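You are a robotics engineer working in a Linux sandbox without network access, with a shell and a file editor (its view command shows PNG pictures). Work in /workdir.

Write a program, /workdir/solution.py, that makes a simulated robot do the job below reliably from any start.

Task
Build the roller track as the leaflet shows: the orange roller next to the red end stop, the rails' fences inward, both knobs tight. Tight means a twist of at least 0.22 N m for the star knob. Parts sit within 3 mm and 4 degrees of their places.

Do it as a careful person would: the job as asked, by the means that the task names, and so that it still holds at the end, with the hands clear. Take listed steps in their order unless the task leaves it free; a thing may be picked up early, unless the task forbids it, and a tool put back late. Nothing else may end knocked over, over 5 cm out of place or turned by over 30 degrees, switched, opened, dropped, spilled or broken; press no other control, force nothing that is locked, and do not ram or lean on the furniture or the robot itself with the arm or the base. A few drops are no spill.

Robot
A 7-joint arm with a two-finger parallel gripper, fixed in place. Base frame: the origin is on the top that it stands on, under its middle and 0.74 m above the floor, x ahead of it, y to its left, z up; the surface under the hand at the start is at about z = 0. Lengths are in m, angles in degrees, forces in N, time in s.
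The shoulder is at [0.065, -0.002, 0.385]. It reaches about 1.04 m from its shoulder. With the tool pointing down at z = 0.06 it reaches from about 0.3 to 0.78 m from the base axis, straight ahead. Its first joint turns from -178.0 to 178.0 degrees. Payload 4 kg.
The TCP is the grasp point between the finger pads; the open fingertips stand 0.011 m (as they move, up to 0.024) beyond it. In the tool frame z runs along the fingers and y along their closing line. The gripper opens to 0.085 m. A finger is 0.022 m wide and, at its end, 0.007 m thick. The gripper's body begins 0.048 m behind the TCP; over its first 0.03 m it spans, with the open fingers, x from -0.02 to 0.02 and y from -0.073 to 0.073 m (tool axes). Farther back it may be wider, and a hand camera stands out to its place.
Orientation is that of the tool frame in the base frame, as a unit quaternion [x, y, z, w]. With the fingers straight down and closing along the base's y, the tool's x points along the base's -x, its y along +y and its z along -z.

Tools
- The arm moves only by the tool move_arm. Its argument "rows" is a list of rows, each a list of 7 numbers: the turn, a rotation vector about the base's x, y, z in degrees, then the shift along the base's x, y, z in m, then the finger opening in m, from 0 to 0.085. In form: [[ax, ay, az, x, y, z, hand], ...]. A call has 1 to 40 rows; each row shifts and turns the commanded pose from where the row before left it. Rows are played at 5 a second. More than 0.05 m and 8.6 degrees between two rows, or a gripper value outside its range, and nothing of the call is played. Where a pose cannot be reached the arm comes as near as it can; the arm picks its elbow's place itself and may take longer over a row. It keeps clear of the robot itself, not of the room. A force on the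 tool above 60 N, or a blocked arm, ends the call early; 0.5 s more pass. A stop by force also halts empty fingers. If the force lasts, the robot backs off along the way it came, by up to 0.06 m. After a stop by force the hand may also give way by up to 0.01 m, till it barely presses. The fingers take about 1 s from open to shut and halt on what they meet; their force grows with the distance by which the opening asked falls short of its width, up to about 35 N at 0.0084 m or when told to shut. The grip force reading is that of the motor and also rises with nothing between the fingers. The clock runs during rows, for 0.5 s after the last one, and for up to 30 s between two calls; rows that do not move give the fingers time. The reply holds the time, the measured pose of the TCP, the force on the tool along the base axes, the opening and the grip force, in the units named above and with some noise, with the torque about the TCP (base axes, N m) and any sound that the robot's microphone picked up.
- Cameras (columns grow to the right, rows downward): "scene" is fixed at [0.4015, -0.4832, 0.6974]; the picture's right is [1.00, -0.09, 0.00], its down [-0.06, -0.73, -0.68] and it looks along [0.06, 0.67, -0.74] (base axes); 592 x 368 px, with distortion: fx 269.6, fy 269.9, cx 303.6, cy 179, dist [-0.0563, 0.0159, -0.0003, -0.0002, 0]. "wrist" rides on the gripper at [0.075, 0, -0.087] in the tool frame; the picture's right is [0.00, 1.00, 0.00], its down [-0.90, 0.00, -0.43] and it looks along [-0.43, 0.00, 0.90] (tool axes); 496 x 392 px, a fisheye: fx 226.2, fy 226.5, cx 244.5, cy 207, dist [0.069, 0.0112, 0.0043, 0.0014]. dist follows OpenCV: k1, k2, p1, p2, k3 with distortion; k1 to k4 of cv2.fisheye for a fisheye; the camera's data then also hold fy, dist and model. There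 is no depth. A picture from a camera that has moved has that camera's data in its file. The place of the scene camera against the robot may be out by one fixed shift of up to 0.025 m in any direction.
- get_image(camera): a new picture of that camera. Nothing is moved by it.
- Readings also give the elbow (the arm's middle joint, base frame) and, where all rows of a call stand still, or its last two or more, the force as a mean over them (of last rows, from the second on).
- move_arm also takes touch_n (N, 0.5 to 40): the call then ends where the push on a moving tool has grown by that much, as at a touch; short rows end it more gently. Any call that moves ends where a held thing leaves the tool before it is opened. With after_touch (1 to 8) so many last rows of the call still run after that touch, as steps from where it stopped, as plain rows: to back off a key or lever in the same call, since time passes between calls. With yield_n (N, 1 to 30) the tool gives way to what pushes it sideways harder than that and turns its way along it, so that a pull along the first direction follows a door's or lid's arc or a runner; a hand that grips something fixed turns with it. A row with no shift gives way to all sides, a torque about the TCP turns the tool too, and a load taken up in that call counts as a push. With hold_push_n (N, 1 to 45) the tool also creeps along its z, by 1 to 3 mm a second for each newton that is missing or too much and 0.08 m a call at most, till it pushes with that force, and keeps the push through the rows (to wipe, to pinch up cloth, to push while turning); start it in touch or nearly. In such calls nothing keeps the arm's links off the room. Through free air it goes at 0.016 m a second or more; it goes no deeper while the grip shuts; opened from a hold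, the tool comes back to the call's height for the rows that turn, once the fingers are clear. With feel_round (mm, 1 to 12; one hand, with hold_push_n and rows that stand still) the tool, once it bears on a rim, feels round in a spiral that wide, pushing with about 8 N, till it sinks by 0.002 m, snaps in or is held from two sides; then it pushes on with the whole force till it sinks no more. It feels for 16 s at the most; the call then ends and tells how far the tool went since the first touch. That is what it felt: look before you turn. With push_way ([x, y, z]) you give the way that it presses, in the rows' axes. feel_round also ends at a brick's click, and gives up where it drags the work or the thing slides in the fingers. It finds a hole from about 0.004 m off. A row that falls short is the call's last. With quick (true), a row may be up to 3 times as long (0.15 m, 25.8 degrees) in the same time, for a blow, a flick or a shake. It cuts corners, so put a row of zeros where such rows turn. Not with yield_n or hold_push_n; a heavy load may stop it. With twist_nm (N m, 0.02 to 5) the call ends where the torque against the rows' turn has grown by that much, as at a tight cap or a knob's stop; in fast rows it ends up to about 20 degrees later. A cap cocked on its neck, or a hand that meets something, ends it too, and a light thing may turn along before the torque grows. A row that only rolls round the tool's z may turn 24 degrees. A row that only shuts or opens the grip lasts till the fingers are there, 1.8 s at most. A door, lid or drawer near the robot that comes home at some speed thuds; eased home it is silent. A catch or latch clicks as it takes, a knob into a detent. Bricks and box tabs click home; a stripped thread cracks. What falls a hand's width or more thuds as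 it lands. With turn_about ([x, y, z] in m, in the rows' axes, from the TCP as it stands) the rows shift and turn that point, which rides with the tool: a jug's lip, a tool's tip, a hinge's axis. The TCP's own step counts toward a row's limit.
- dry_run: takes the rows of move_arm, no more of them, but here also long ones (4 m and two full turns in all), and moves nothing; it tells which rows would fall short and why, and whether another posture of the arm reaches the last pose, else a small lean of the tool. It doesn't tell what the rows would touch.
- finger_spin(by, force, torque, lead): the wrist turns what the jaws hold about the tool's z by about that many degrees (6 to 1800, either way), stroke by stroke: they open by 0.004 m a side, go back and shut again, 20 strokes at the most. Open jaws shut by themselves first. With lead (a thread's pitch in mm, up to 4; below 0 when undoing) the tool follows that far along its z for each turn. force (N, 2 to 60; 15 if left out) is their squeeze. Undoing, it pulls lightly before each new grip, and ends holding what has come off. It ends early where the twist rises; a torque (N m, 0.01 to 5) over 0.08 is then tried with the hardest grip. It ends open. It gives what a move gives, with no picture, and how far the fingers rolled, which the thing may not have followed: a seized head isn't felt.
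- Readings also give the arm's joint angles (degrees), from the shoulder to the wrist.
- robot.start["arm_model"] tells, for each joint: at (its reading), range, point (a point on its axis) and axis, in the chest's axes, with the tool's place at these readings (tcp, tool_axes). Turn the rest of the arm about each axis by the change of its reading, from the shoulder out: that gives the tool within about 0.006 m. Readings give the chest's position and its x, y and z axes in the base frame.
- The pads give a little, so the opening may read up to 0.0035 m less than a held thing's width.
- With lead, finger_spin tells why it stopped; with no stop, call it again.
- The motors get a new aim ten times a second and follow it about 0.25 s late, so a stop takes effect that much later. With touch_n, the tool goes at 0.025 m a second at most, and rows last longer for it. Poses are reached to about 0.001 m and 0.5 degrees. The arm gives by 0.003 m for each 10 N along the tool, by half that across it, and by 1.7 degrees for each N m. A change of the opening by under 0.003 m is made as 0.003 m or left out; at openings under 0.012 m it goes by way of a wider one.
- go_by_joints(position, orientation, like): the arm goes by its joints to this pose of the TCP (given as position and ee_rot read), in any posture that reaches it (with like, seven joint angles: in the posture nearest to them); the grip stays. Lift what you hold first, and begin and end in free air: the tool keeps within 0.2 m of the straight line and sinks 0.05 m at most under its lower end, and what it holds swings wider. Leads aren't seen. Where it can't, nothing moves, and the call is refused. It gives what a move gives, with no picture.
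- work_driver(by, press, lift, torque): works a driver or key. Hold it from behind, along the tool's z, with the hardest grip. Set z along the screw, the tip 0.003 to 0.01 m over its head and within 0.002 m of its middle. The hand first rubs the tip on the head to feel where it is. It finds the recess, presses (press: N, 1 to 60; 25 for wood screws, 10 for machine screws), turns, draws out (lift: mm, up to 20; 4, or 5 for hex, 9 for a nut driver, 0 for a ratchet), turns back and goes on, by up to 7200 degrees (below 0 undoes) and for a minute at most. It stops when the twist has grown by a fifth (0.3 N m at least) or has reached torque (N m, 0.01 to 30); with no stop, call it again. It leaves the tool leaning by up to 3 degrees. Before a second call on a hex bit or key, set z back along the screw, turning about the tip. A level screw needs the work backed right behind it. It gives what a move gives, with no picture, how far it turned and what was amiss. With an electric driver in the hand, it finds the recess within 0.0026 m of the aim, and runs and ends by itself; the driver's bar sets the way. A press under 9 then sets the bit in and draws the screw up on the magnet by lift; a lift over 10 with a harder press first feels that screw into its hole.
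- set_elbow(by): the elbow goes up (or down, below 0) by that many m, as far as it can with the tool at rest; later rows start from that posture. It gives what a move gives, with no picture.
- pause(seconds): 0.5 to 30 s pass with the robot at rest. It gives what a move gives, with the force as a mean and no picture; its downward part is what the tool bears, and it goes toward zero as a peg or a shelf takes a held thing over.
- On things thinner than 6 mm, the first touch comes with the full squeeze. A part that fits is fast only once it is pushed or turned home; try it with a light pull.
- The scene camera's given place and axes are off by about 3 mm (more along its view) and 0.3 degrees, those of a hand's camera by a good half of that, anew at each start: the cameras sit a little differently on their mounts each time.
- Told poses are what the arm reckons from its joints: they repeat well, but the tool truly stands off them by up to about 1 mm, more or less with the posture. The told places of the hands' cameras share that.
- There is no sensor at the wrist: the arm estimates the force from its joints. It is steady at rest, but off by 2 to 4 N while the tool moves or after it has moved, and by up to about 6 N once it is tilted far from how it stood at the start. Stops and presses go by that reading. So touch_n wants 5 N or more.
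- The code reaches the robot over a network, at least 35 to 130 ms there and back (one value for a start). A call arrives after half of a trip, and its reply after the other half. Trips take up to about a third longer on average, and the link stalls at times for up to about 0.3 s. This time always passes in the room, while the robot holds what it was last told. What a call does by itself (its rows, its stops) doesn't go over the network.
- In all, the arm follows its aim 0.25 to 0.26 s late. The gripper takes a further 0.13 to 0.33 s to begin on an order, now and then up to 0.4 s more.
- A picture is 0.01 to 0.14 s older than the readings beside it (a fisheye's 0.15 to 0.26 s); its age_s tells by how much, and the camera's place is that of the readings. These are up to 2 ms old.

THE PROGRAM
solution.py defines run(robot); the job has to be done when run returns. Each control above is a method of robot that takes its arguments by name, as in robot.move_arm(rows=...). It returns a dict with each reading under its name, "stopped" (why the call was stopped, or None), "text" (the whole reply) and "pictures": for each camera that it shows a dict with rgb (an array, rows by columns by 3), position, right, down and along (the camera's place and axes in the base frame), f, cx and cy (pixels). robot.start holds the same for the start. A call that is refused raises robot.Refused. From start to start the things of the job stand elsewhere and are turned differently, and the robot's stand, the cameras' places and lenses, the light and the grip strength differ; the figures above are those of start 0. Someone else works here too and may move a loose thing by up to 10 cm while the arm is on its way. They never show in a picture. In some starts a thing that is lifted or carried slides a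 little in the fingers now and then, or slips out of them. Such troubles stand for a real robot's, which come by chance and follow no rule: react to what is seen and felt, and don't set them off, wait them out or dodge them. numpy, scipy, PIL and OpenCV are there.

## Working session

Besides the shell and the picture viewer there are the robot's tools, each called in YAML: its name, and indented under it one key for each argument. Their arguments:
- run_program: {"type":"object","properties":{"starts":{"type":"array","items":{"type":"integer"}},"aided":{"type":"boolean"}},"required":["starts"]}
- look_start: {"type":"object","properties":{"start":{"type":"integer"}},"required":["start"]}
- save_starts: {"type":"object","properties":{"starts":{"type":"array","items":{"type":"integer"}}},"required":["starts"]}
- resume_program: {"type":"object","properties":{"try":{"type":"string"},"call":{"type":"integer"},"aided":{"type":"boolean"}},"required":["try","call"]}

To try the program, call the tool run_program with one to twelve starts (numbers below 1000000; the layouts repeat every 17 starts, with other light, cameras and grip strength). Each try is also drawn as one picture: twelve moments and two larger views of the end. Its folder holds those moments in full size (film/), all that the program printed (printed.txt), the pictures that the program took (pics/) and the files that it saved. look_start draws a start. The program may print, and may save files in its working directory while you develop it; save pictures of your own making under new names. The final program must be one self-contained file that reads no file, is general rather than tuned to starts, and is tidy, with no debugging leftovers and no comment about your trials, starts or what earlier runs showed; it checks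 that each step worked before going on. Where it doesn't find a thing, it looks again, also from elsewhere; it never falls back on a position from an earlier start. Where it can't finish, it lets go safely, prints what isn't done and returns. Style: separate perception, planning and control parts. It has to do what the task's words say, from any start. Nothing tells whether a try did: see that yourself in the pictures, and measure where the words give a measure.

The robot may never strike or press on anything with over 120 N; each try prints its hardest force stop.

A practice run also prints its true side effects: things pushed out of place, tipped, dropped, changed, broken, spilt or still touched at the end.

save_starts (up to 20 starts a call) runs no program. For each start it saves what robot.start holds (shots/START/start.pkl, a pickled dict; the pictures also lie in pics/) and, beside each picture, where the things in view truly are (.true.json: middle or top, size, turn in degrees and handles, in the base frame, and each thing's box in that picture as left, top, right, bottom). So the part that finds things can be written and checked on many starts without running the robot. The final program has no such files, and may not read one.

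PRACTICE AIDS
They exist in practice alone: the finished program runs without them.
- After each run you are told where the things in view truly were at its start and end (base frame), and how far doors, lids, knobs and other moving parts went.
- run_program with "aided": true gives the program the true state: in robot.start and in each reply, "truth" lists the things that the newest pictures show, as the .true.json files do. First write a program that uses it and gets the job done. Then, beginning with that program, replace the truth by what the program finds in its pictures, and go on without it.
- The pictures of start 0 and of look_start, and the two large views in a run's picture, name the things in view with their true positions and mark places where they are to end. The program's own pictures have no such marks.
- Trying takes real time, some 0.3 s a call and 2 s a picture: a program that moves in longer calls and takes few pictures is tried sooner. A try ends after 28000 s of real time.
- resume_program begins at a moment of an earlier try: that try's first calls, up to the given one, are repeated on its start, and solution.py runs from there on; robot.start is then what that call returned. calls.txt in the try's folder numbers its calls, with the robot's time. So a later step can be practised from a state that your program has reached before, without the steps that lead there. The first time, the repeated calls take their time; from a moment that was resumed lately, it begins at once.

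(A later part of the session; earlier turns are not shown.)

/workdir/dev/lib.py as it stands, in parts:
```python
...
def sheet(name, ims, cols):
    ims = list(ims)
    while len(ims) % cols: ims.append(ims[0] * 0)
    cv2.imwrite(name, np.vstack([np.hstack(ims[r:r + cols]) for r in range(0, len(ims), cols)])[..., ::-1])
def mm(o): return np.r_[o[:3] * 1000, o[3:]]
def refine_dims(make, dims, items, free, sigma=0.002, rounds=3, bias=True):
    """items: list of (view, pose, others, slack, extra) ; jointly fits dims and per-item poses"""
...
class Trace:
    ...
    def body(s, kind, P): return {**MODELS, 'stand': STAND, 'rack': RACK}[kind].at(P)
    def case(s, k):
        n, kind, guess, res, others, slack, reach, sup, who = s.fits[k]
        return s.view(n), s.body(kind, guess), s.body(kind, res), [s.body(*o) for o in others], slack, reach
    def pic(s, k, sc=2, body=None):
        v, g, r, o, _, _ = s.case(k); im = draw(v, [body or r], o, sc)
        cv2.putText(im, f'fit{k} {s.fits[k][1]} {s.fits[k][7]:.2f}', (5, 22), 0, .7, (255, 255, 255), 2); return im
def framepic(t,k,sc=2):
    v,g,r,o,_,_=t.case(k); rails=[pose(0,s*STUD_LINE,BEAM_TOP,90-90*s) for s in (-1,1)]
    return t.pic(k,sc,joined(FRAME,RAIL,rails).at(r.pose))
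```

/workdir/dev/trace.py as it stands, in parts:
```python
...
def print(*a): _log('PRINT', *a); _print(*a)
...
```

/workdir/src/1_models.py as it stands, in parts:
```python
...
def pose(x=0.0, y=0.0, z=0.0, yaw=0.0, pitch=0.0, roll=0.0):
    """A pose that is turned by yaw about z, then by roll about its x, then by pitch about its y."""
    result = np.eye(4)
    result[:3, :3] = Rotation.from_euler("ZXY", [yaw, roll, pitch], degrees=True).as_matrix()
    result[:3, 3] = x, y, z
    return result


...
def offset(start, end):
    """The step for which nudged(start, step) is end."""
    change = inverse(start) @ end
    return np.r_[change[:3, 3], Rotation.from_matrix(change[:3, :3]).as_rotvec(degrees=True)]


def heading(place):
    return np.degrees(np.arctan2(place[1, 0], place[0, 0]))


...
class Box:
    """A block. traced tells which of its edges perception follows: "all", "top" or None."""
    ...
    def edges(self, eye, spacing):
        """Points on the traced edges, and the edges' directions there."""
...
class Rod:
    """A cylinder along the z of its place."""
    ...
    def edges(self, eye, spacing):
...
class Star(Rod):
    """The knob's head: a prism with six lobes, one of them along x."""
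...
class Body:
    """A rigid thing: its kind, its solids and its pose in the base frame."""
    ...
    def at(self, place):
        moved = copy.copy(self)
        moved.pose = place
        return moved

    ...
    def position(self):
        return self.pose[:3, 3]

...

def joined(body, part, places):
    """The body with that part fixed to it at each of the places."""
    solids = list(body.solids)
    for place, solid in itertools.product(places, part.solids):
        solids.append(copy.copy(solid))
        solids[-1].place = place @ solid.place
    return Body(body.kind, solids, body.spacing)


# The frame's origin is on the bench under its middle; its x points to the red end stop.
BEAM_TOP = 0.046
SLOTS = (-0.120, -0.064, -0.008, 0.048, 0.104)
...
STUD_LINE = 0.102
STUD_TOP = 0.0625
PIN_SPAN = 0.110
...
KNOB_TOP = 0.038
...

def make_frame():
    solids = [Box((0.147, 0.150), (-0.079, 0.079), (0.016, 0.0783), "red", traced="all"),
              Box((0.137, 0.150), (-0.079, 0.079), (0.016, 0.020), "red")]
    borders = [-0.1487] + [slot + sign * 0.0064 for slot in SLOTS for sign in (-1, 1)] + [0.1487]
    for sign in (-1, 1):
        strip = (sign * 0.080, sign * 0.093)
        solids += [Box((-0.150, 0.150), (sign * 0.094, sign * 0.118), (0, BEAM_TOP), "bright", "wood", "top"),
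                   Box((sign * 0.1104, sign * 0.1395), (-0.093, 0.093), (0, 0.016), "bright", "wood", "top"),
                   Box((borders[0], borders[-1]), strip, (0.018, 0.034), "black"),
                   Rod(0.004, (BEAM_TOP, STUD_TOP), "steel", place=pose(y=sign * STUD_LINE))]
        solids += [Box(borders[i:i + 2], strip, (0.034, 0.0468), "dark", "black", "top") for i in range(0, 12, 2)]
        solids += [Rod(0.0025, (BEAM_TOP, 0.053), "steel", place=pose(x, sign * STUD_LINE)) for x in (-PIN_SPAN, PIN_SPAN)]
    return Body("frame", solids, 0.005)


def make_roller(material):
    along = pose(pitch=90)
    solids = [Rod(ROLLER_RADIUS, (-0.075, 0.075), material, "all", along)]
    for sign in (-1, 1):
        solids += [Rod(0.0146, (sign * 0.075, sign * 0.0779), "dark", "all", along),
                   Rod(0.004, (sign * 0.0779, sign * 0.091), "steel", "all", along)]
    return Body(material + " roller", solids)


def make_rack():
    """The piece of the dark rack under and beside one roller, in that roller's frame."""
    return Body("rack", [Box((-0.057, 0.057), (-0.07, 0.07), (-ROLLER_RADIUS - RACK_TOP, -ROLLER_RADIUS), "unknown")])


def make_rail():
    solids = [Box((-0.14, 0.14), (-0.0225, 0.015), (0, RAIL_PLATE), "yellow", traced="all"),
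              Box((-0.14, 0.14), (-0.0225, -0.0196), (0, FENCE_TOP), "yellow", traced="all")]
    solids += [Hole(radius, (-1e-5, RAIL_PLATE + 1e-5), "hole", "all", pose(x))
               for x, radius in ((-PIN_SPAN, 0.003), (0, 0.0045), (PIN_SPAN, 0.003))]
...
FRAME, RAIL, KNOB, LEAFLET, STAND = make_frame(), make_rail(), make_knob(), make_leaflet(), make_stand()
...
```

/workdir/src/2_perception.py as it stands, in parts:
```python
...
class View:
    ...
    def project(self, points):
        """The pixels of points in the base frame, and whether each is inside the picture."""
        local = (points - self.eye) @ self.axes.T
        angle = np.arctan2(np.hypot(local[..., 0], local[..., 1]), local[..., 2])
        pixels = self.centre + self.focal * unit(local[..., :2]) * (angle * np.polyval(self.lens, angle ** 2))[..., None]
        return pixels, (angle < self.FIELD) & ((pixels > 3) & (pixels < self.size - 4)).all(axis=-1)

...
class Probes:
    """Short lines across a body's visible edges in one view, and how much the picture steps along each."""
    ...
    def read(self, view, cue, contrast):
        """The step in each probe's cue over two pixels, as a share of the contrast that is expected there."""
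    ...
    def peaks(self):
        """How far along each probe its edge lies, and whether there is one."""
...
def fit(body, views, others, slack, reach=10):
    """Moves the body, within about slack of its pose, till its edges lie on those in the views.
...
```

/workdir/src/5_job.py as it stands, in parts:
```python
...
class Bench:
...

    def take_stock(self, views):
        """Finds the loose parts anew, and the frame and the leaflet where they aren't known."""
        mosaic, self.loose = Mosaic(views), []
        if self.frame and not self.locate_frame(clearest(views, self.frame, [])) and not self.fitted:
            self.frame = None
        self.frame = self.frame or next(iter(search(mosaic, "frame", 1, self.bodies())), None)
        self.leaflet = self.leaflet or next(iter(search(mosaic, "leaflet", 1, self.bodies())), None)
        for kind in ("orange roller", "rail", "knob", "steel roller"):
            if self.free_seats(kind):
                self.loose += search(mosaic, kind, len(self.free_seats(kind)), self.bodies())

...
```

View /workdir/m1.png

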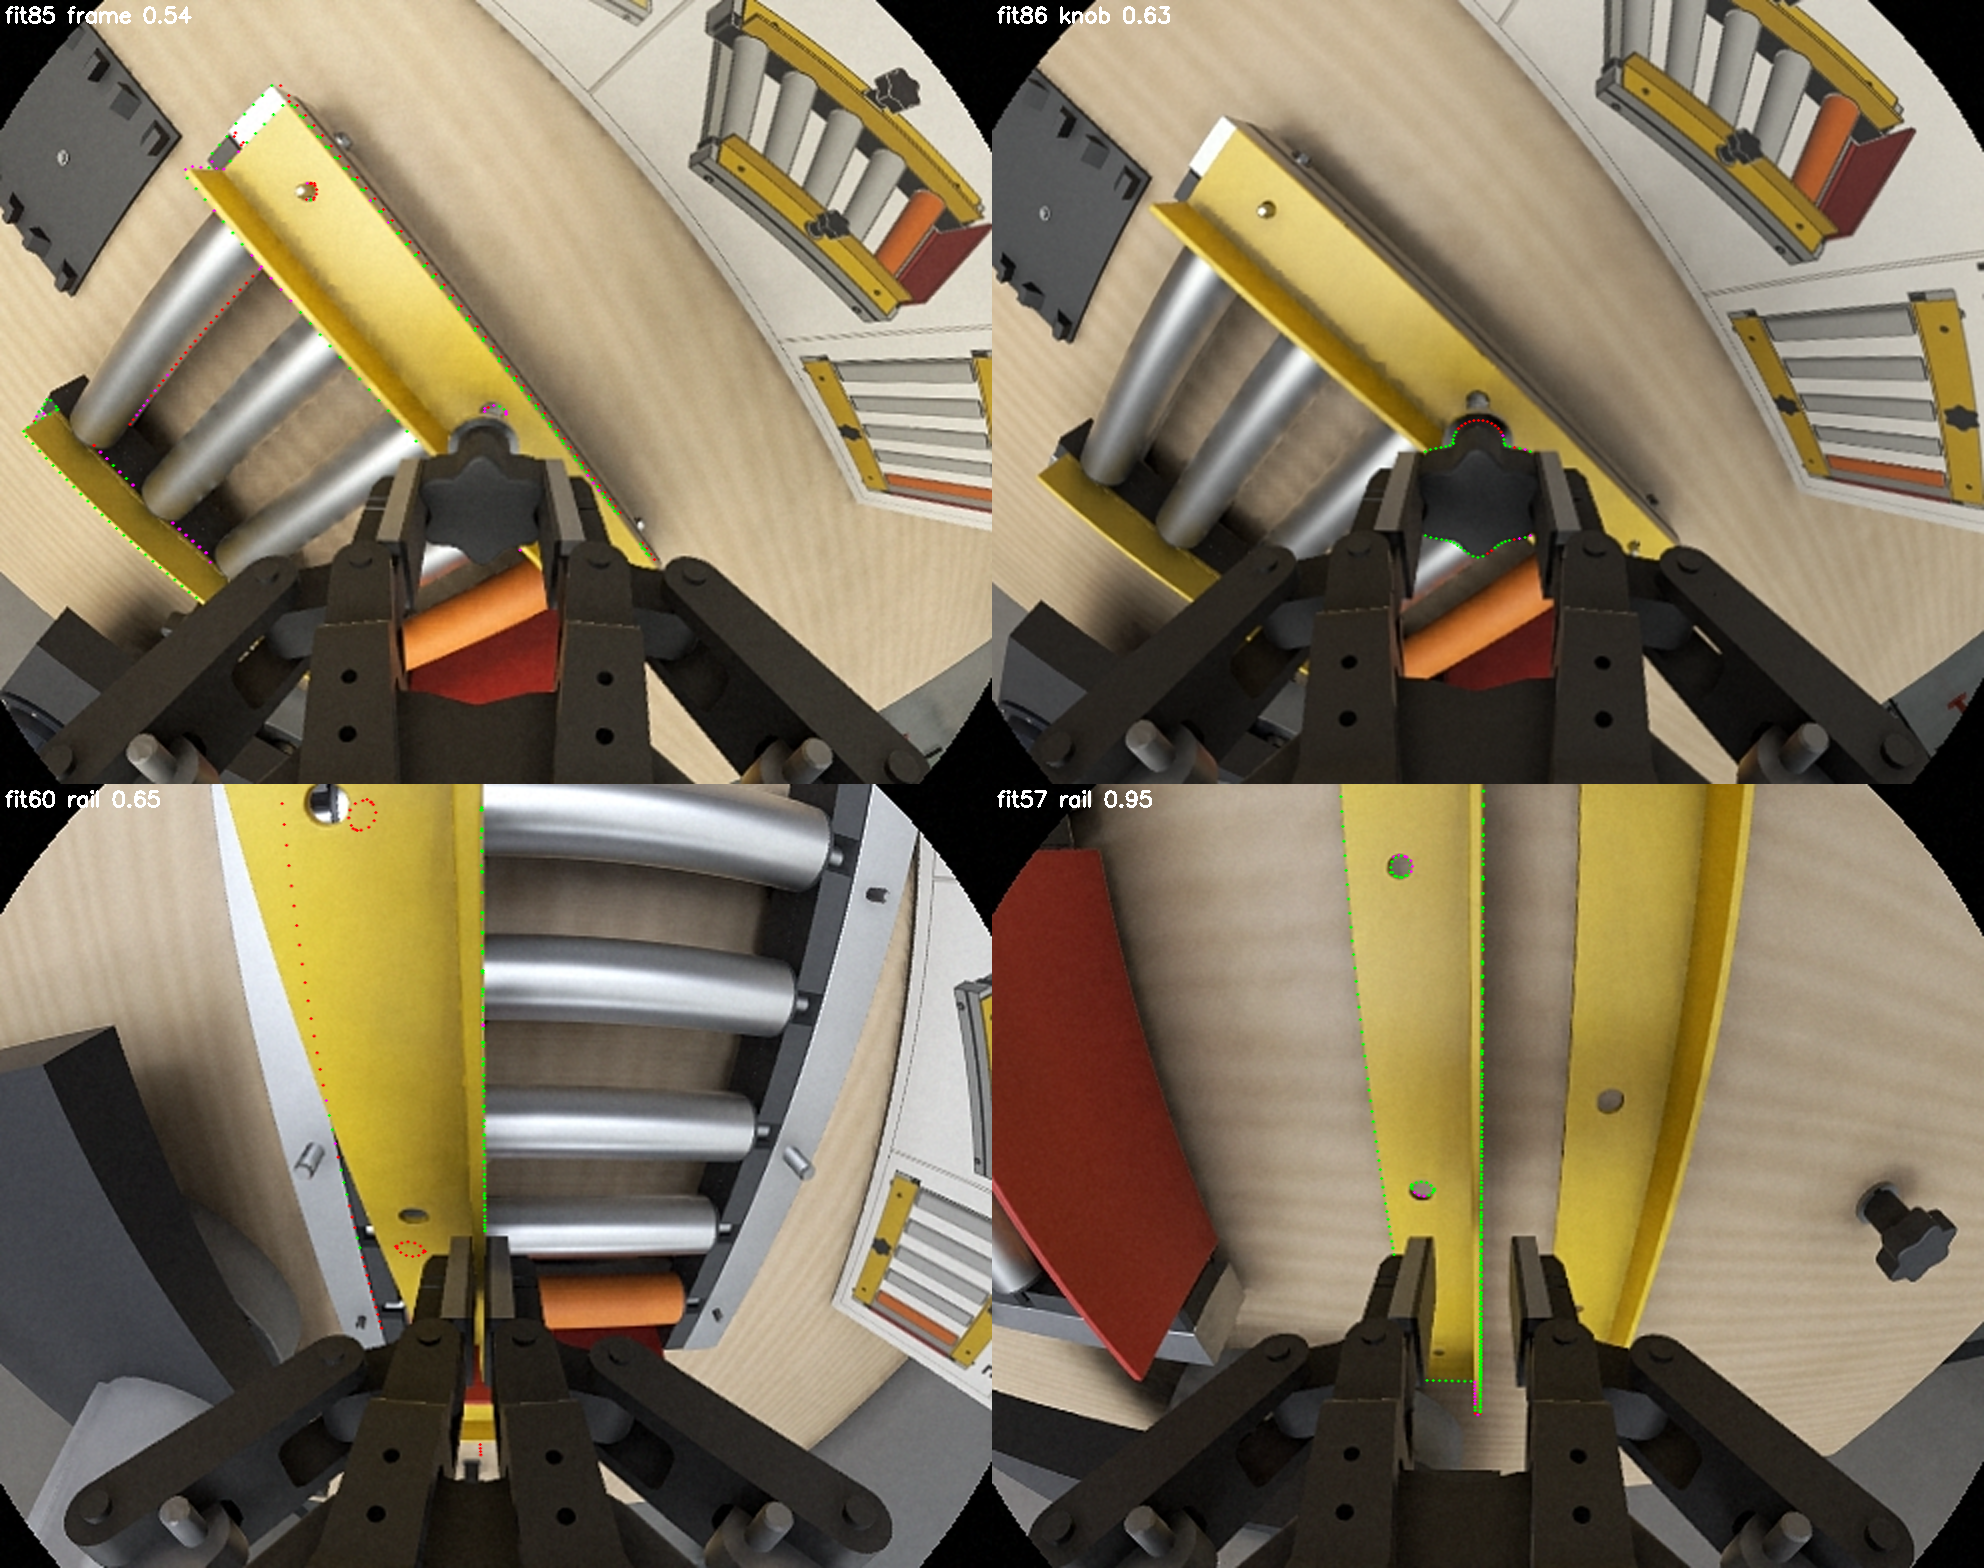

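```bash
cd /workdir && cat > dev/v2.py <<'E'
from lib import *
t=Trace('015_start109')
seen=set()
for n,tr in t.d['truth']:
    for x in tr:
        if 'knob' in x['name'] and n<215:
            key=(tuple(x['centre']),x.get('tilt'))
            if key not in seen: seen.add(key); print(n,x)
print('slides')
for run in sorted(glob.glob('runs/01[45]_*')):
    t=Trace(run[5:]); F=t.fits
    for k,f in enumerate(F):
        if f[8][-1]=='fit_held' and F[k-1][8][-1]=='fit_held':
            o=mm(offset(f[2],f[3]))
            if f[7]>F[k-1][7]+0.06 or max(f[7],F[k-1][7])<0.66 and 'steel' not in f[1]: print(run[5:],k,f[1],round(F[k-1][7],2),round(f[7],2),o)
E
python3 dev/v2.py; grep -h "lay_rail.feel_to\|lay_rail [0-9]" runs/015*/trace.txt | sed 's/.*lay_rail//; s/ \[0.*miss/ miss/' | awk '{print $1,$2,$3,$4,$5,$6,$7,$8,$9}' | tr '\n' ';' | cut -c1-2200; echo; grep -h "lay_roller.feel_to" runs/015*/trace.txt | sed 's/.*miss \[//' | awk '{printf "%s ", $3}'; echo; grep -h "start_knob.feel_to" runs/015*/trace.txt | sed 's/.*miss \[//' | awk '{printf "%s ", $3}'
```

```text
1 {'name': 'star knob', 'centre': [0.189, -0.304, 0.02], 'size': [0.037, 0.032, 0.039], 'yaw': -11.0, 'tilt': 0, 'foot_top_z': [0.0, 0.039]}
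1 {'name': 'star knob', 'centre': [0.315, -0.33, 0.02], 'size': [0.037, 0.032, 0.039], 'yaw': -94.0, 'tilt': 0, 'foot_top_z': [0.0, 0.039]}
158 {'name': 'star knob', 'centre': [0.315, -0.329, 0.02], 'size': [0.037, 0.032, 0.039], 'yaw': -94.0, 'tilt': 0, 'foot_top_z': [0.0, 0.039]}
159 {'name': 'star knob', 'centre': [0.315, -0.329, 0.065], 'size': [0.037, 0.032, 0.039], 'yaw': -94.0, 'tilt': 0, 'foot_top_z': [0.045, 0.084]}
160 {'name': 'star knob', 'centre': [0.364, -0.229, 0.022], 'size': [0.037, 0.032, 0.039], 'yaw': -78.0, 'tilt': 17, 'foot_top_z': [-0.001, 0.046]}
161 {'name': 'star knob', 'centre': [0.357, -0.23, 0.02], 'size': [0.037, 0.032, 0.039], 'yaw': -78.0, 'tilt': 0, 'foot_top_z': [0.0, 0.039]}
186 {'name': 'star knob', 'centre': [0.358, -0.229, 0.065], 'size': [0.037, 0.032, 0.039], 'yaw': -78.0, 'tilt': 0, 'foot_top_z': [0.045, 0.085]}
187 {'name': 'star knob', 'centre': [0.227, 0.103, 0.097], 'size': [0.037, 0.032, 0.039], 'yaw': 1.0, 'tilt': 0, 'foot_top_z': [0.077, 0.117]}
188 {'name': 'star knob', 'centre': [0.228, 0.103, 0.097], 'size': [0.037, 0.032, 0.039], 'yaw': 1.0, 'tilt': 0, 'foot_top_z': [0.077, 0.117]}
190 {'name': 'star knob', 'centre': [0.229, 0.103, 0.088], 'size': [0.037, 0.032, 0.039], 'yaw': 1.0, 'tilt': 1, 'foot_top_z': [0.069, 0.108]}
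191 {'name': 'star knob', 'centre': [0.229, 0.103, 0.083], 'size': [0.037, 0.032, 0.039], 'yaw': 1.0, 'tilt': 0, 'foot_top_z': [0.063, 0.102]}
192 {'name': 'star knob', 'centre': [0.227, 0.1, 0.076], 'size': [0.037, 0.032, 0.039], 'yaw': 1.0, 'tilt': 0, 'foot_top_z': [0.056, 0.096]}
202 {'name': 'star knob', 'centre': [0.227, 0.1, 0.075], 'size': [0.037, 0.032, 0.039], 'yaw': -149.0, 'tilt': 0, 'foot_top_z': [0.056, 0.095]}
214 {'name': 'star knob', 'centre': [0.227, 0.1, 0.074], 'size': [0.037, 0.032, 0.039], 'yaw': -150.0, 'tilt': 0, 'foot_top_z': [0.055, 0.094]}
slides
014_start4 159 orange roller 0.68 0.84 [ 0.15 -0.31  1.76 -0.   -1.82 -0.23]
014_start4 229 rail 0.83 0.94 [ 0.84  0.05 -0.06  0.35  1.08 -0.08]
014_start5 114 knob 0.08 0.8 [-0.62  0.03  8.17 -0.03 -0.75 -0.12]
014_start5 155 knob 0.15 0.81 [-0.26  0.11  7.23 -0.02 -1.07  0.01]
014_start5 196 knob 0.18 0.89 [-0.84  0.11  4.81 -0.07  0.08 -0.1 ]
014_start5 199 knob 0.02 0.03 [ 1.14  0.14 -0.89 -0.04  0.18 -0.  ]
015_start109 58 orange roller 0.58 0.77 [ 0.23  0.06 -0.42 -0.    0.    0.25]
015_start111 101 knob 0.49 0.65 [-0.29  0.16 -2.29  0.01  0.55  0.11]
015_start111 110 knob 0.58 0.82 [-0.57  0.17 -2.58 -0.05  0.18  0.1 ]
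015_start112 29 steel roller 0.73 0.81 [-0.13  0.3  -0.72 -0.    0.82  0.15]
015_start113 54 orange roller 0.72 0.83 [ 0.21 -0.37  1.62  0.   -2.29 -0.41]
015_start113 57 orange roller 0.77 0.83 [-0.66  0.35 -2.18  0.    2.07  0.32]
015_start113 87 knob 0.63 0.63 [-0.54  0.08  0.32 -0.04 -0.75  0.07]
015_start114 53 orange roller 0.61 0.85 [ 0.09  0.07  0.28  0.   -0.41  0.2 ]
015_start114 60 rail 0.6 0.65 [-0.06  0.32  6.55  0.66 -0.19  0.09]
015_start115 74 rail 0.8 0.94 [-0.03 -0.1  -3.53 -0.18  0.18 -0.  ]
015_start116 87 knob 0.74 0.82 [-0.64  0.12 -1.16 -0.03 -0.24  0.22]
.feel_to 1 ['touch_n'] miss [-0.3 0.2 1.6 0.2 0.3;.feel_to 1 ['touch_n'] miss [ 0.4 -0.5 1.1 0.;.feel_to 1 ['touch_n'] miss [-0.3 0.2 1.7 0.2 0.1;.feel_to 1 ['touch_n'] miss [ 0.5 -0.2 1.3 0.1;.feel_to 1 ['touch_n'] miss [-0.6 -0.4 1.7 0. -0.2;.feel_to 1 ['touch_n'] miss [-1.4 0.2 17.5 -0.2 -0.1;3 ['feel_round', 'hold_push_n'] miss [ 2.6 -0.4 -17.3 0.3;.feel_to 1 ['touch_n'] miss [-0.5 -0.7 1.4 -0. 0.2;.feel_to 1 ['touch_n'] miss [ 0.8 -0.3 1. -0.3;.feel_to 1 ['touch_n'] miss [ 0.3 0.2 2.6 0.4;.feel_to 1 ['touch_n'] miss [ 0.3 -0.2 1.9 0.1;.feel_to 1 ['touch_n'] miss [-0.7 -0.5 2.7 0.2 -0.4;.feel_to 1 ['touch_n'] miss [-0.9 -0.6 19. 0.1 0.1;3 ['feel_round', 'hold_push_n'] miss [ 1.8 -0.1 -17.1 0.4;.feel_to 1 ['touch_n'] miss [-0.1 0. 2.4 0.4 0.1;.feel_to 1 ['touch_n'] miss [-0.6 -0.5 17.1 -0.3 0.1;3 ['feel_round', 'hold_push_n'] miss [ 2.6 -0.9 -17.6 0.2;.feel_to 1 ['touch_n'] miss [ 0.7 0.4 1.8 -0.1;.feel_to 1 ['touch_n'] miss [-0.3 0.4 18.5 -0.2 0.4;3 ['feel_round', 'hold_push_n'] miss [ 0.4 0.1 -17.3 -0.2;.feel_to 1 ['touch_n'] miss [-0.4 -0.5 1.7 0.1 -0.2;.feel_to 1 ['touch_n'] miss [ 0. -0.1 17.7 -0.1;3 ['feel_round', 'hold_push_n'] miss [ 2. 0.1 -16.9 -0.2;.feel_to 1 ['touch_n'] miss [ 0.2 -0.3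 1.3 0.1;.feel_to 1 ['touch_n'] miss [ 0.4 0.2 18.8 -0.3;3 ['feel_round', 'hold_push_n'] miss [ -1.5 -0.2 -17.5 0.7;.feel_to 1 ['touch_n'] miss [-1. 0.6 21.6 -0.3 -0.;3 ['feel_round', 'hold_push_n'] miss [ 1.5 -0.1 -17. 0.2;9 ['hold_push_n'] miss [ 0.4 0.2 -0.2 0.1 -0.2;.feel_to 1 ['touch_n'] miss [ 0.8 0.1 1.3 0.1;.feel_to 1 ['touch_n'] miss [-0.7 0. 1.5 -0. -0.;.feel_to 1 ['touch_n'] miss [-0.3 -0.6 1.5 -0.1 -0.5;

1.5 1.2 1.3 1.3 1.1 0.8 0.6 1.1 1. 2.5 0.9 1.1 1. 1. 1.7 1.2 0.8 0.7 1.3 1.6 1.9 1.6 1.2 0.8 0.7 1. 1.7 0.6 0.8 2. 1.3 1.5 1. 1.8 1.4 1. 1.5 0.9 1.4 1.7 1.3 1.2 1.2 0.7 6.5 1.1 1. 1.1 1. 1.8 1.7 0.8 0.9 0.7 1.4 1.6 0.9 0.6 0.8 1.1 1.6 
5.4 0.1 6. -0.2 4.5 7.7 1.2 6.7 -0.7 6.1 0.1 5.8 3.3 6.3 -0.3 5.6 4.6 5.3 -0.5 6.1 0.3 
```

```bash
cd /workdir && cat > dev/v5.py <<'E'
from lib import *
from collections import defaultdict
rails=[pose(0,s*STUD_LINE,BEAM_TOP,90-90*s) for s in (-1,1)]
J=joined(FRAME,RAIL,rails)
S=[defaultdict(list),defaultdict(list)]
for run in sorted(glob.glob('runs/015_*')):
    t=Trace(run[5:]); nr=0
    for k,f in enumerate(t.fits):
        if f[1]=='rail' and f[8][-1]=='inspect': nr+=1
        if f[8][-1]!='locate_frame' or f[8][-2]=='take_stock' or nr==1: continue
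        v,g,r,o,_,_=t.case(k); b=(J if nr else FRAME).at(r.pose)
        p=Probes(v,b,o,2.0); m,fo=p.peaks(); ok=fo&(abs(m)<0.8)
        loc,d=b.edges(v.eye); loc,d=loc[p.index],d[p.index]
        for L,D,okk,ff,mm_,lev in zip(loc,d,ok,fo,m,p.levers):
            ax=int(np.abs(D).argmax()); a=np.abs(L)*1000
            if np.abs(D).max()<0.999: key=('round',round(a[0]/55)*55)
            elif ax==0: key=('x','y%.1f'%a[1],'z%.1f'%a[2]) 
            elif ax==1: key=('y','x%.1f'%(L[0]*1000) if abs(L[0])>0.1 and abs(a[2]-46.8)>.1 else 'slot' if a[0]<140 else 'end','z%.1f'%a[2])
            else: key=('z','x%.0f'%a[0],'y%.0f'%a[1])
            S[min(nr,1)][key].append((okk,ff))
for s in S:
    print('----')
    for key,v in sorted(s.items(),key=lambda kv:-len(kv[1]))[:24]:
        v=np.array(v); print(key,len(v),'ok %.2f found %.2f'%tuple(v.mean(0)))
E
python3 dev/v5.py
```

```text
----
('x', 'y118.0', 'z46.0') 11324 ok 0.94 found 0.99
('x', 'y94.0', 'z46.0') 10732 ok 0.99 found 1.00
('x', 'y93.0', 'z46.8') 9549 ok 0.44 found 0.95
('x', 'y80.0', 'z46.8') 8544 ok 0.77 found 0.83
('y', 'slot', 'z46.8') 5240 ok 0.66 found 0.73
('y', 'x110.4', 'z16.0') 3058 ok 0.98 found 0.98
('y', 'x150.0', 'z78.3') 2377 ok 0.93 found 0.98
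('z', 'x147', 'y79') 2017 ok 0.80 found 0.91
('y', 'x-110.4', 'z16.0') 2016 ok 0.01 found 0.01
('y', 'end', 'z46.8') 1003 ok 0.75 found 0.99
('y', 'x-150.0', 'z46.0') 853 ok 0.93 found 1.00
('y', 'x150.0', 'z46.0') 754 ok 0.74 found 0.97
('y', 'x-139.5', 'z16.0') 518 ok 0.73 found 0.87
('z', 'x150', 'y79') 142 ok 0.75 found 0.89
('x', 'y79.0', 'z78.3') 130 ok 0.72 found 0.97
('y', 'x139.5', 'z16.0') 24 ok 0.00 found 0.00
('x', 'y79.0', 'z16.0') 7 ok 0.71 found 0.86
----
('x', 'y79.5', 'z46.0') 7294 ok 0.81 found 0.95
('x', 'y117.0', 'z49.0') 6219 ok 0.91 found 0.96
('x', 'y118.0', 'z46.0') 3450 ok 0.41 found 0.45
('x', 'y79.5', 'z71.0') 2531 ok 0.79 found 0.95
('x', 'y117.0', 'z46.0') 1552 ok 0.94 found 0.96
('y', 'x-110.4', 'z16.0') 1534 ok 0.03 found 0.08
('x', 'y79.5', 'z49.0') 1526 ok 0.66 found 0.85
('round', 110) 1441 ok 0.25 found 0.41
('x', 'y82.4', 'z71.0') 1319 ok 0.67 found 0.91
('y', 'x150.0', 'z78.3') 1177 ok 0.95 found 0.99
('z', 'x147', 'y79') 882 ok 0.48 found 0.75
('y', 'x-140.0', 'z49.0') 608 ok 0.51 found 0.73
('z', 'x140', 'y79') 573 ok 0.51 found 0.76
('y', 'x140.0', 'z49.0') 563 ok 0.77 found 0.92
('y', 'end', 'z46.8') 489 ok 0.48 found 0.81
('y', 'x-150.0', 'z46.0') 487 ok 0.56 found 0.72
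('y', 'x150.0', 'z46.0') 442 ok 0.76 found 0.86
('z', 'x140', 'y82') 339 ok 0.52 found 0.88
('x', 'y80.0', 'z46.8') 302 ok 0.42 found 0.79
('z', 'x140', 'y80') 244 ok 0.57 found 0.98
('x', 'y93.0', 'z46.8') 239 ok 0.30 found 0.64
('x', 'y94.0', 'z46.0') 235 ok 0.49 found 0.74
('round', 0) 212 ok 0.46 found 0.76
('z', 'x150', 'y79') 204 ok 0.56 found 0.85
```

```bash
cd /workdir && cat > dev/v1.py <<'E'
from lib import *
t=Trace('015_start112')
ks=[k for k,f in enumerate(t.fits) if f[1]=='frame']
print([(k,t.fits[k][8][-2:],round(t.fits[k][7],2)) for k in ks][:6])
k0=ks[0]; k1=[k for k in ks if t.fits[k][8][-2]=='aim'][0]; k2=[k for k in ks if t.fits[k][8][-2]=='aim'][1]
a=t.pic(k0,4); v,g,r,o,_,_=t.case(k0); c=v.project(r.position)[0]*4; x,y=np.clip((c-[496,392]).astype(int),0,[1984-992,1568-784])
sheet('m1.png',[a[y:y+784,x:x+992],t.pic(k2)],2)
E
python3 dev/v1.py
```

```text
[(0, ['<genexpr>', 'refit'], np.float64(0.97)), (27, ['aim', 'locate_frame'], np.float64(0.73)), (30, ['inspect', 'locate_frame'], np.float64(0.77)), (34, ['aim', 'locate_frame'], np.float64(0.67)), (37, ['inspect', 'locate_frame'], np.float64(0.76)), (41, ['aim', 'locate_frame'], np.float64(0.67))]
```

View /workdir/m1.png

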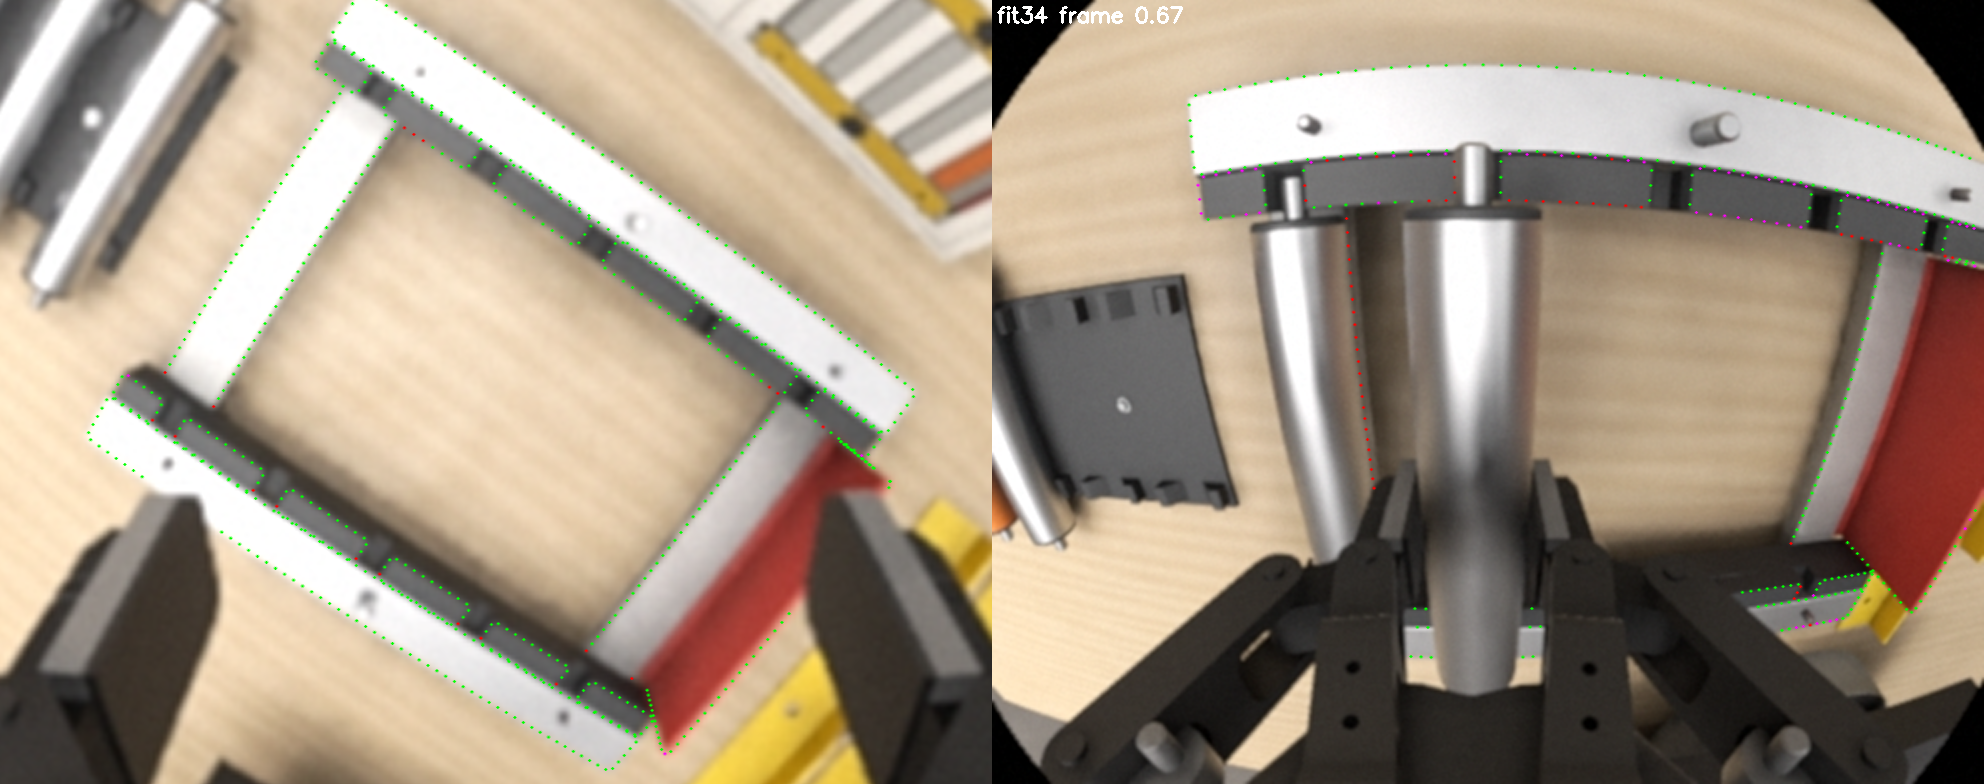

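```bash
cd /workdir && cat > dev/v6.py <<'E'
from lib import *
def mk(d):
    solids = [Box((d['s0'], d['s1']), (-d['sy'], d['sy']), (0.016, d['sz']), "red", traced="all"),
              Box((0.137, 0.150), (-0.079, 0.079), (0.016, 0.020), "red"),
              Box((-0.1395,-0.1104), (-0.094, 0.094), (0, 0.016), "bright", "wood"),
              Box((d['cx'], 0.1395), (-0.094, 0.094), (0, 0.016), "bright", "wood","top")]
    borders = [-d['end']] + [slot + sign * d['slot'] for slot in SLOTS for sign in (-1, 1)] + [d['end']]
    for sign in (-1, 1):
        strip = (sign * d['in'], sign * (d['bi']+0.004))
        solids += [Box((-d['bx'], d['bx']), (sign * d['bi'], sign * d['bo']), (0, BEAM_TOP), "bright", "black" if DARKSIDE else "wood", "top"),
                   Box((borders[0], borders[-1]), strip, (0.018, 0.034), "black"),
                   Rod(0.004, (BEAM_TOP, STUD_TOP), "steel", place=pose(y=sign * STUD_LINE))]
        solids += [Box(borders[i:i + 2], strip, (0.034, d['top']), "dark", "black", "top") for i in range(0, 12, 2)]
        solids += [Rod(0.0025, (BEAM_TOP, 0.053), "steel", place=pose(x, sign * STUD_LINE)) for x in (-PIN_SPAN, PIN_SPAN)]
    return Body("frame", solids, 0.005)
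items=[]
for run in ('015_start103','015_start108','015_start111','015_start113','014_start15','014_start5'):
    t=Trace(run); nr=0
    for k,f in enumerate(t.fits):
        if f[1]=='rail' and f[8][-1]=='inspect': break
        if f[8][-1]!='locate_frame' or f[8][-2]=='take_stock': continue
        v,g,r,o,_,_=t.case(k); items.append((v,r.pose,o,[.003,.003,.002,.2,.2,1],()))
items=items[::2]; print(len(items))
D=dict(s0=.147,s1=.150,sy=.079,sz=.0783,cx=.1104,end=.1487,slot=.0064,bi=.094,bo=.118,bx=.150,top=.0455); D['in']=.080
DARKSIDE=False
d,cur=refine_dims(mk,D,items,list(D),rounds=4)
print([round(fit(mk(d).at(c),[i[0]],i[2],i[3],4).support,2) for c,i in zip(cur,items)])
print(np.array([c[2,3]*1000 for c in cur]))
E
python3 dev/v6.py
```

```text
37
s0=146.03(0.18) s1=149.50(0.16) sy=78.57(0.07) sz=78.15(0.15) cx=109.79(0.08) end=148.18(0.10) slot=6.40(0.03) bi=93.79(0.06) bo=117.61(0.07) bx=149.88(0.09) top=46.45(0.07) in=79.84(0.05)
[np.float64(0.6), np.float64(0.61), np.float64(0.65), np.float64(0.66), np.float64(0.52), np.float64(0.53), np.float64(0.7), np.float64(0.74), np.float64(0.75), np.float64(0.74), np.float64(0.69), np.float64(0.59), np.float64(0.64), np.float64(0.69), np.float64(0.72), np.float64(0.7), np.float64(0.53), np.float64(0.61), np.float64(0.67), np.float64(0.68), np.float64(0.74), np.float64(0.73), np.float64(0.68), np.float64(0.69), np.float64(0.73), np.float64(0.73), np.float64(0.74), np.float64(0.74), np.float64(0.74), np.float64(0.7), np.float64(0.65), np.float64(0.66), np.float64(0.65), np.float64(0.75), np.float64(0.65), np.float64(0.64), np.float64(0.64)]
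[-0.89 -0.88 -0.72 -0.56 -0.19 -0.67 -0.17  0.02 -0.2  -0.34 -0.2  -0.23 -0.65 -0.45 -0.2  -0.54 -0.05 -0.38 -0.17 -0.24  0.01  0.17  0.33  0.25 -0.01 -0.58 -0.4  -0.36 -0.43  0.09 -1.36 -0.31 -0.27
 -0.11  0.15 -0.05 -0.3 ]
```

```bash
cd /workdir && cat > dev/v6.py <<'E'
from lib import *
def mk(top,out,inn,end,cross):
    solids = [Box((0.147, 0.150), (-0.0787, 0.0787), (0.016, 0.0782), "red", traced="all"),
              Box((0.137, 0.150), (-0.079, 0.079), (0.016, 0.020), "red"),
              Box((-0.140,-0.110), (-0.094, 0.094), (0, 0.016), "bright", "wood",cross),
              Box((0.110, 0.140), (-0.094, 0.094), (0, 0.016), "bright", "wood","top")]
    borders = [-end] + [slot + sign * 0.0064 for slot in SLOTS for sign in (-1, 1)] + [end]
    for sign in (-1, 1):
        strip = (sign * inn, sign * out)
        solids += [Box((-.15,.15), (sign * .094, sign * .1178), (0, BEAM_TOP), "bright", "wood", "top"),
                   Box((borders[0], borders[-1]), strip, (0.018, 0.034), "black"),
                   Rod(0.004, (BEAM_TOP, STUD_TOP), "steel", place=pose(y=sign * STUD_LINE))]
        solids += [Box(borders[i:i + 2], strip, (0.034, top), "dark", "black", "top") for i in range(0, 12, 2)]
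        solids += [Rod(0.0025, (BEAM_TOP, 0.053), "steel", place=pose(x, sign * STUD_LINE)) for x in (-PIN_SPAN, PIN_SPAN)]
    return Body("frame", solids, 0.005)
items=[]
for run in ('015_start103','015_start108','015_start111','015_start113','014_start15','014_start5'):
    t=Trace(run); nr=0
    for k,f in enumerate(t.fits):
        if f[1]=='rail' and f[8][-1]=='inspect': break
        if f[8][-1]!='locate_frame' or f[8][-2]=='take_stock': continue
        v,g,r,o,_,_=t.case(k); items.append((v,r.pose,o,[.003,.003,.002,.2,.2,1],run))
for a in ((.0468,.093,.080,.1487,'top'),(.046,.094,.080,.1485,None),(.046,.0939,.0797,.1485,None),(.0464,.094,.080,.1485,None)):
    B=mk(*a); R=[fit(B.at(i[1]),[i[0]],i[2],i[3],4) for i in items]
    sd=np.mean([np.std([r.body.position for r,i in zip(R,items) if i[4]==run],axis=0) for run in set(i[4] for i in items)],axis=0)
    print(a,'support %.2f min %.2f'%(np.mean([r.support for r in R]),min(r.support for r in R)),'z %.2f'%np.mean([r.body.position[2]*1000 for r in R]),'sd',sd*1000)
E
python3 dev/v6.py
```

```text
(0.0468, 0.093, 0.08, 0.1487, 'top') support 0.78 min 0.62 z -0.78 sd [0.39 0.33 0.32]
(0.046, 0.094, 0.08, 0.1485, None) support 0.90 min 0.73 z -0.58 sd [0.38 0.29 0.35]
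(0.046, 0.0939, 0.0797, 0.1485, None) support 0.88 min 0.71 z -0.56 sd [0.37 0.28 0.31]
(0.0464, 0.094, 0.08, 0.1485, None) support 0.88 min 0.68 z -0.65 sd [0.39 0.3  0.34]
```

```bash
cd /workdir && python3 - <<'E'
p='src/1_models.py'; s=open(p).read()
a=s.index("def joined("); b=s.index("# The frame's origin")
s=s[:a]+s[b:]
a=s.index("def make_frame():"); b=s.index("def make_roller")
s=s[:a]+'''def make_frame():
    solids = [Box((0.147, 0.150), (-0.0787, 0.0787), (0.016, 0.0782), "red", traced="all"),
              Box((0.137, 0.150), (-0.079, 0.079), (0.016, 0.020), "red"),
              Box((0.110, 0.140), (-0.094, 0.094), (0, 0.016), "bright", "wood", "top"),
              Box((-0.140, -0.110), (-0.094, 0.094), (0, 0.016), "bright", "wood")]
    borders = [-0.1485] + [slot + sign * 0.0064 for slot in SLOTS for sign in (-1, 1)] + [0.1485]
    for sign in (-1, 1):
        strip = (sign * 0.080, sign * 0.094)
        solids += [Box((-0.150, 0.150), (sign * 0.094, sign * 0.1178), (0, BEAM_TOP), "bright", "wood", "top"),
                   Box((borders[0], borders[-1]), strip, (0.018, 0.034), "black"),
                   Rod(0.004, (BEAM_TOP, STUD_TOP), "steel", place=pose(y=sign * STUD_LINE))]
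        solids += [Box(borders[i:i + 2], strip, (0.034, BEAM_TOP), "dark", "black", "top") for i in range(0, 12, 2)]
        solids += [Rod(0.0025, (BEAM_TOP, 0.053), "steel", place=pose(x, sign * STUD_LINE)) for x in (-PIN_SPAN, PIN_SPAN)]
    return Body("frame", solids, 0.005)


def make_track(parts):
    """The frame with parts that are posed in its axes. A rail's outline is followed in place of the beam under it."""
    covered = [np.sign(part.position[1]) for part in parts if part.kind == "rail"]
    solids = []
    for body in [FRAME] + parts:
        for solid in map(copy.copy, body.solids):
            solid.place = body.pose @ solid.place
            if body is FRAME:
                followed = np.sign(solid.place[1, 3]) not in covered
            else:
                followed = solid.material == "yellow"
            solid.traced = solid.traced if followed else None
            solids.append(solid)
    return Body("frame", solids, FRAME.spacing)


'''+s[b:]
open(p,'w').write(s)
E
sed -i 's/^def framepic/def oldframepic/' dev/lib.py
cat > dev/v6.py <<'E'
from lib import *
def mk(mat,tr,r=.012):
    return Body("knob", [Star(0.0187, (0.0258, KNOB_TOP), "dark", "all"), Rod(0.0088, (0.002, 0.0258), "dark", "all"), Rod(r, (0, 0.002), mat, tr)], 0.003)
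C={'confirm':[], 'fit_held':[], 'inspect':[]}; FR=[]
for run in sorted(glob.glob('runs/015_*')):
    t=Trace(run[5:]); nr=0
    for k,f in enumerate(t.fits):
        if f[1]=='rail' and f[8][-1]=='inspect': nr+=1
        if f[1]=='knob':
            for key in C:
                if key in f[8][-2:] and not (key=='fit_held' and f[6]>5): C[key].append(t.case(k))
        if nr>=2 and f[8][-1]=='locate_frame' and f[8][-2]!='take_stock': FR.append((run,t.case(k),f[7]))
for a in (('steel',None),('steel','all'),('dark','all'),('dark','all',.0117),('dark','top')):
    B=mk(*a); out=[]
    for key,cs in C.items():
        R=[fit(B.at(g.pose),[v],o,s,r) for v,g,res,o,s,r in cs[:40]]; sup=[x.support for x in R]
        out.append('%s %.2f min %.2f z%.1f'%(key,np.mean(sup),min(sup),np.median([mm(offset(c[1].pose,x.body.pose))[2] for c,x in zip(cs,R)])))
    print(a,*out,sep=' | ')
T=make_track([RAIL.at(pose(0,s*STUD_LINE,BEAM_TOP,90-90*s)) for s in (-1,1)])
res={}
for run,(v,g,r,o,s,reach),old in FR:
    G=g.pose.copy(); G[2,3]=0
    x=fit(T.at(G),[v],o,[.003,.003,.0007,.15,.15,.6]); res.setdefault(run,[]).append(np.r_[x.body.position*1000,heading(x.body.pose),x.support,old,r.position*1000])
for run,a in res.items():
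    a=np.array(a); print(run[9:],'sd',a[:,:4].std(0),'z %.1f'%a[:,2].mean(),'sup %.2f min %.2f'%(a[:,4].mean(),a[:,4].min()),'| old %.2f'%a[:,5].mean(),a[:,6:].std(0))
E
python3 dev/v6.py
```

```text
('steel', None) | confirm 0.92 min 0.78 z-0.2 | fit_held 0.81 min 0.49 z-0.2 | inspect 0.67 min 0.22 z-1.9
('steel', 'all') | confirm 0.79 min 0.73 z-0.3 | fit_held 0.78 min 0.60 z-0.2 | inspect 0.70 min 0.23 z-2.1
('dark', 'all') | confirm 0.79 min 0.67 z-0.2 | fit_held 0.72 min 0.49 z-0.2 | inspect 0.72 min 0.33 z-1.7
('dark', 'all', 0.0117) | confirm 0.79 min 0.67 z-0.2 | fit_held 0.69 min 0.54 z-0.0 | inspect 0.71 min 0.31 z-1.5
('dark', 'top') | confirm 0.86 min 0.73 z-0.2 | fit_held 0.83 min 0.61 z-0.0 | inspect 0.72 min 0.37 z-1.7
start103 sd [0.51 1.19 0.54 0.2 ] z 0.2 sup 0.76 min 0.67 | old 0.65 [0.47 0.64 0.68]
start104 sd [0.65 0.93 0.61 0.18] z -0.1 sup 0.82 min 0.73 | old 0.67 [0.53 0.95 0.62]
start105 sd [0.44 1.95 0.18 0.12] z 1.1 sup 0.76 min 0.67 | old 0.68 [0.45 1.91 0.23]
start108 sd [0.61 1.16 0.76 0.16] z -0.1 sup 0.88 min 0.71 | old 0.70 [0.64 1.07 0.82]
start109 sd [0.38 1.22 0.4  0.08] z -0.3 sup 0.84 min 0.74 | old 0.71 [0.33 0.71 0.51]
start110 sd [1.03 2.09 0.83 0.15] z 1.4 sup 0.75 min 0.66 | old 0.67 [1.06 1.75 1.08]
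start111 sd [1.28 2.53 0.99 0.18] z 1.9 sup 0.74 min 0.62 | old 0.60 [1.24 2.44 0.67]
start112 sd [0.39 0.65 0.62 0.08] z -0.2 sup 0.79 min 0.65 | old 0.67 [0.26 0.42 0.42]
start113 sd [0.97 2.34 0.7  0.11] z 1.5 sup 0.83 min 0.69 | old 0.67 [1.19 1.5  0.84]
start115 sd [0.74 1.96 0.48 0.13] z 0.7 sup 0.82 min 0.75 | old 0.69 [0.74 1.15 0.45]
start116 sd [0.48 0.82 0.53 0.05] z 0.3 sup 0.90 min 0.86 | old 0.76 [0.43 0.88 0.47]
```

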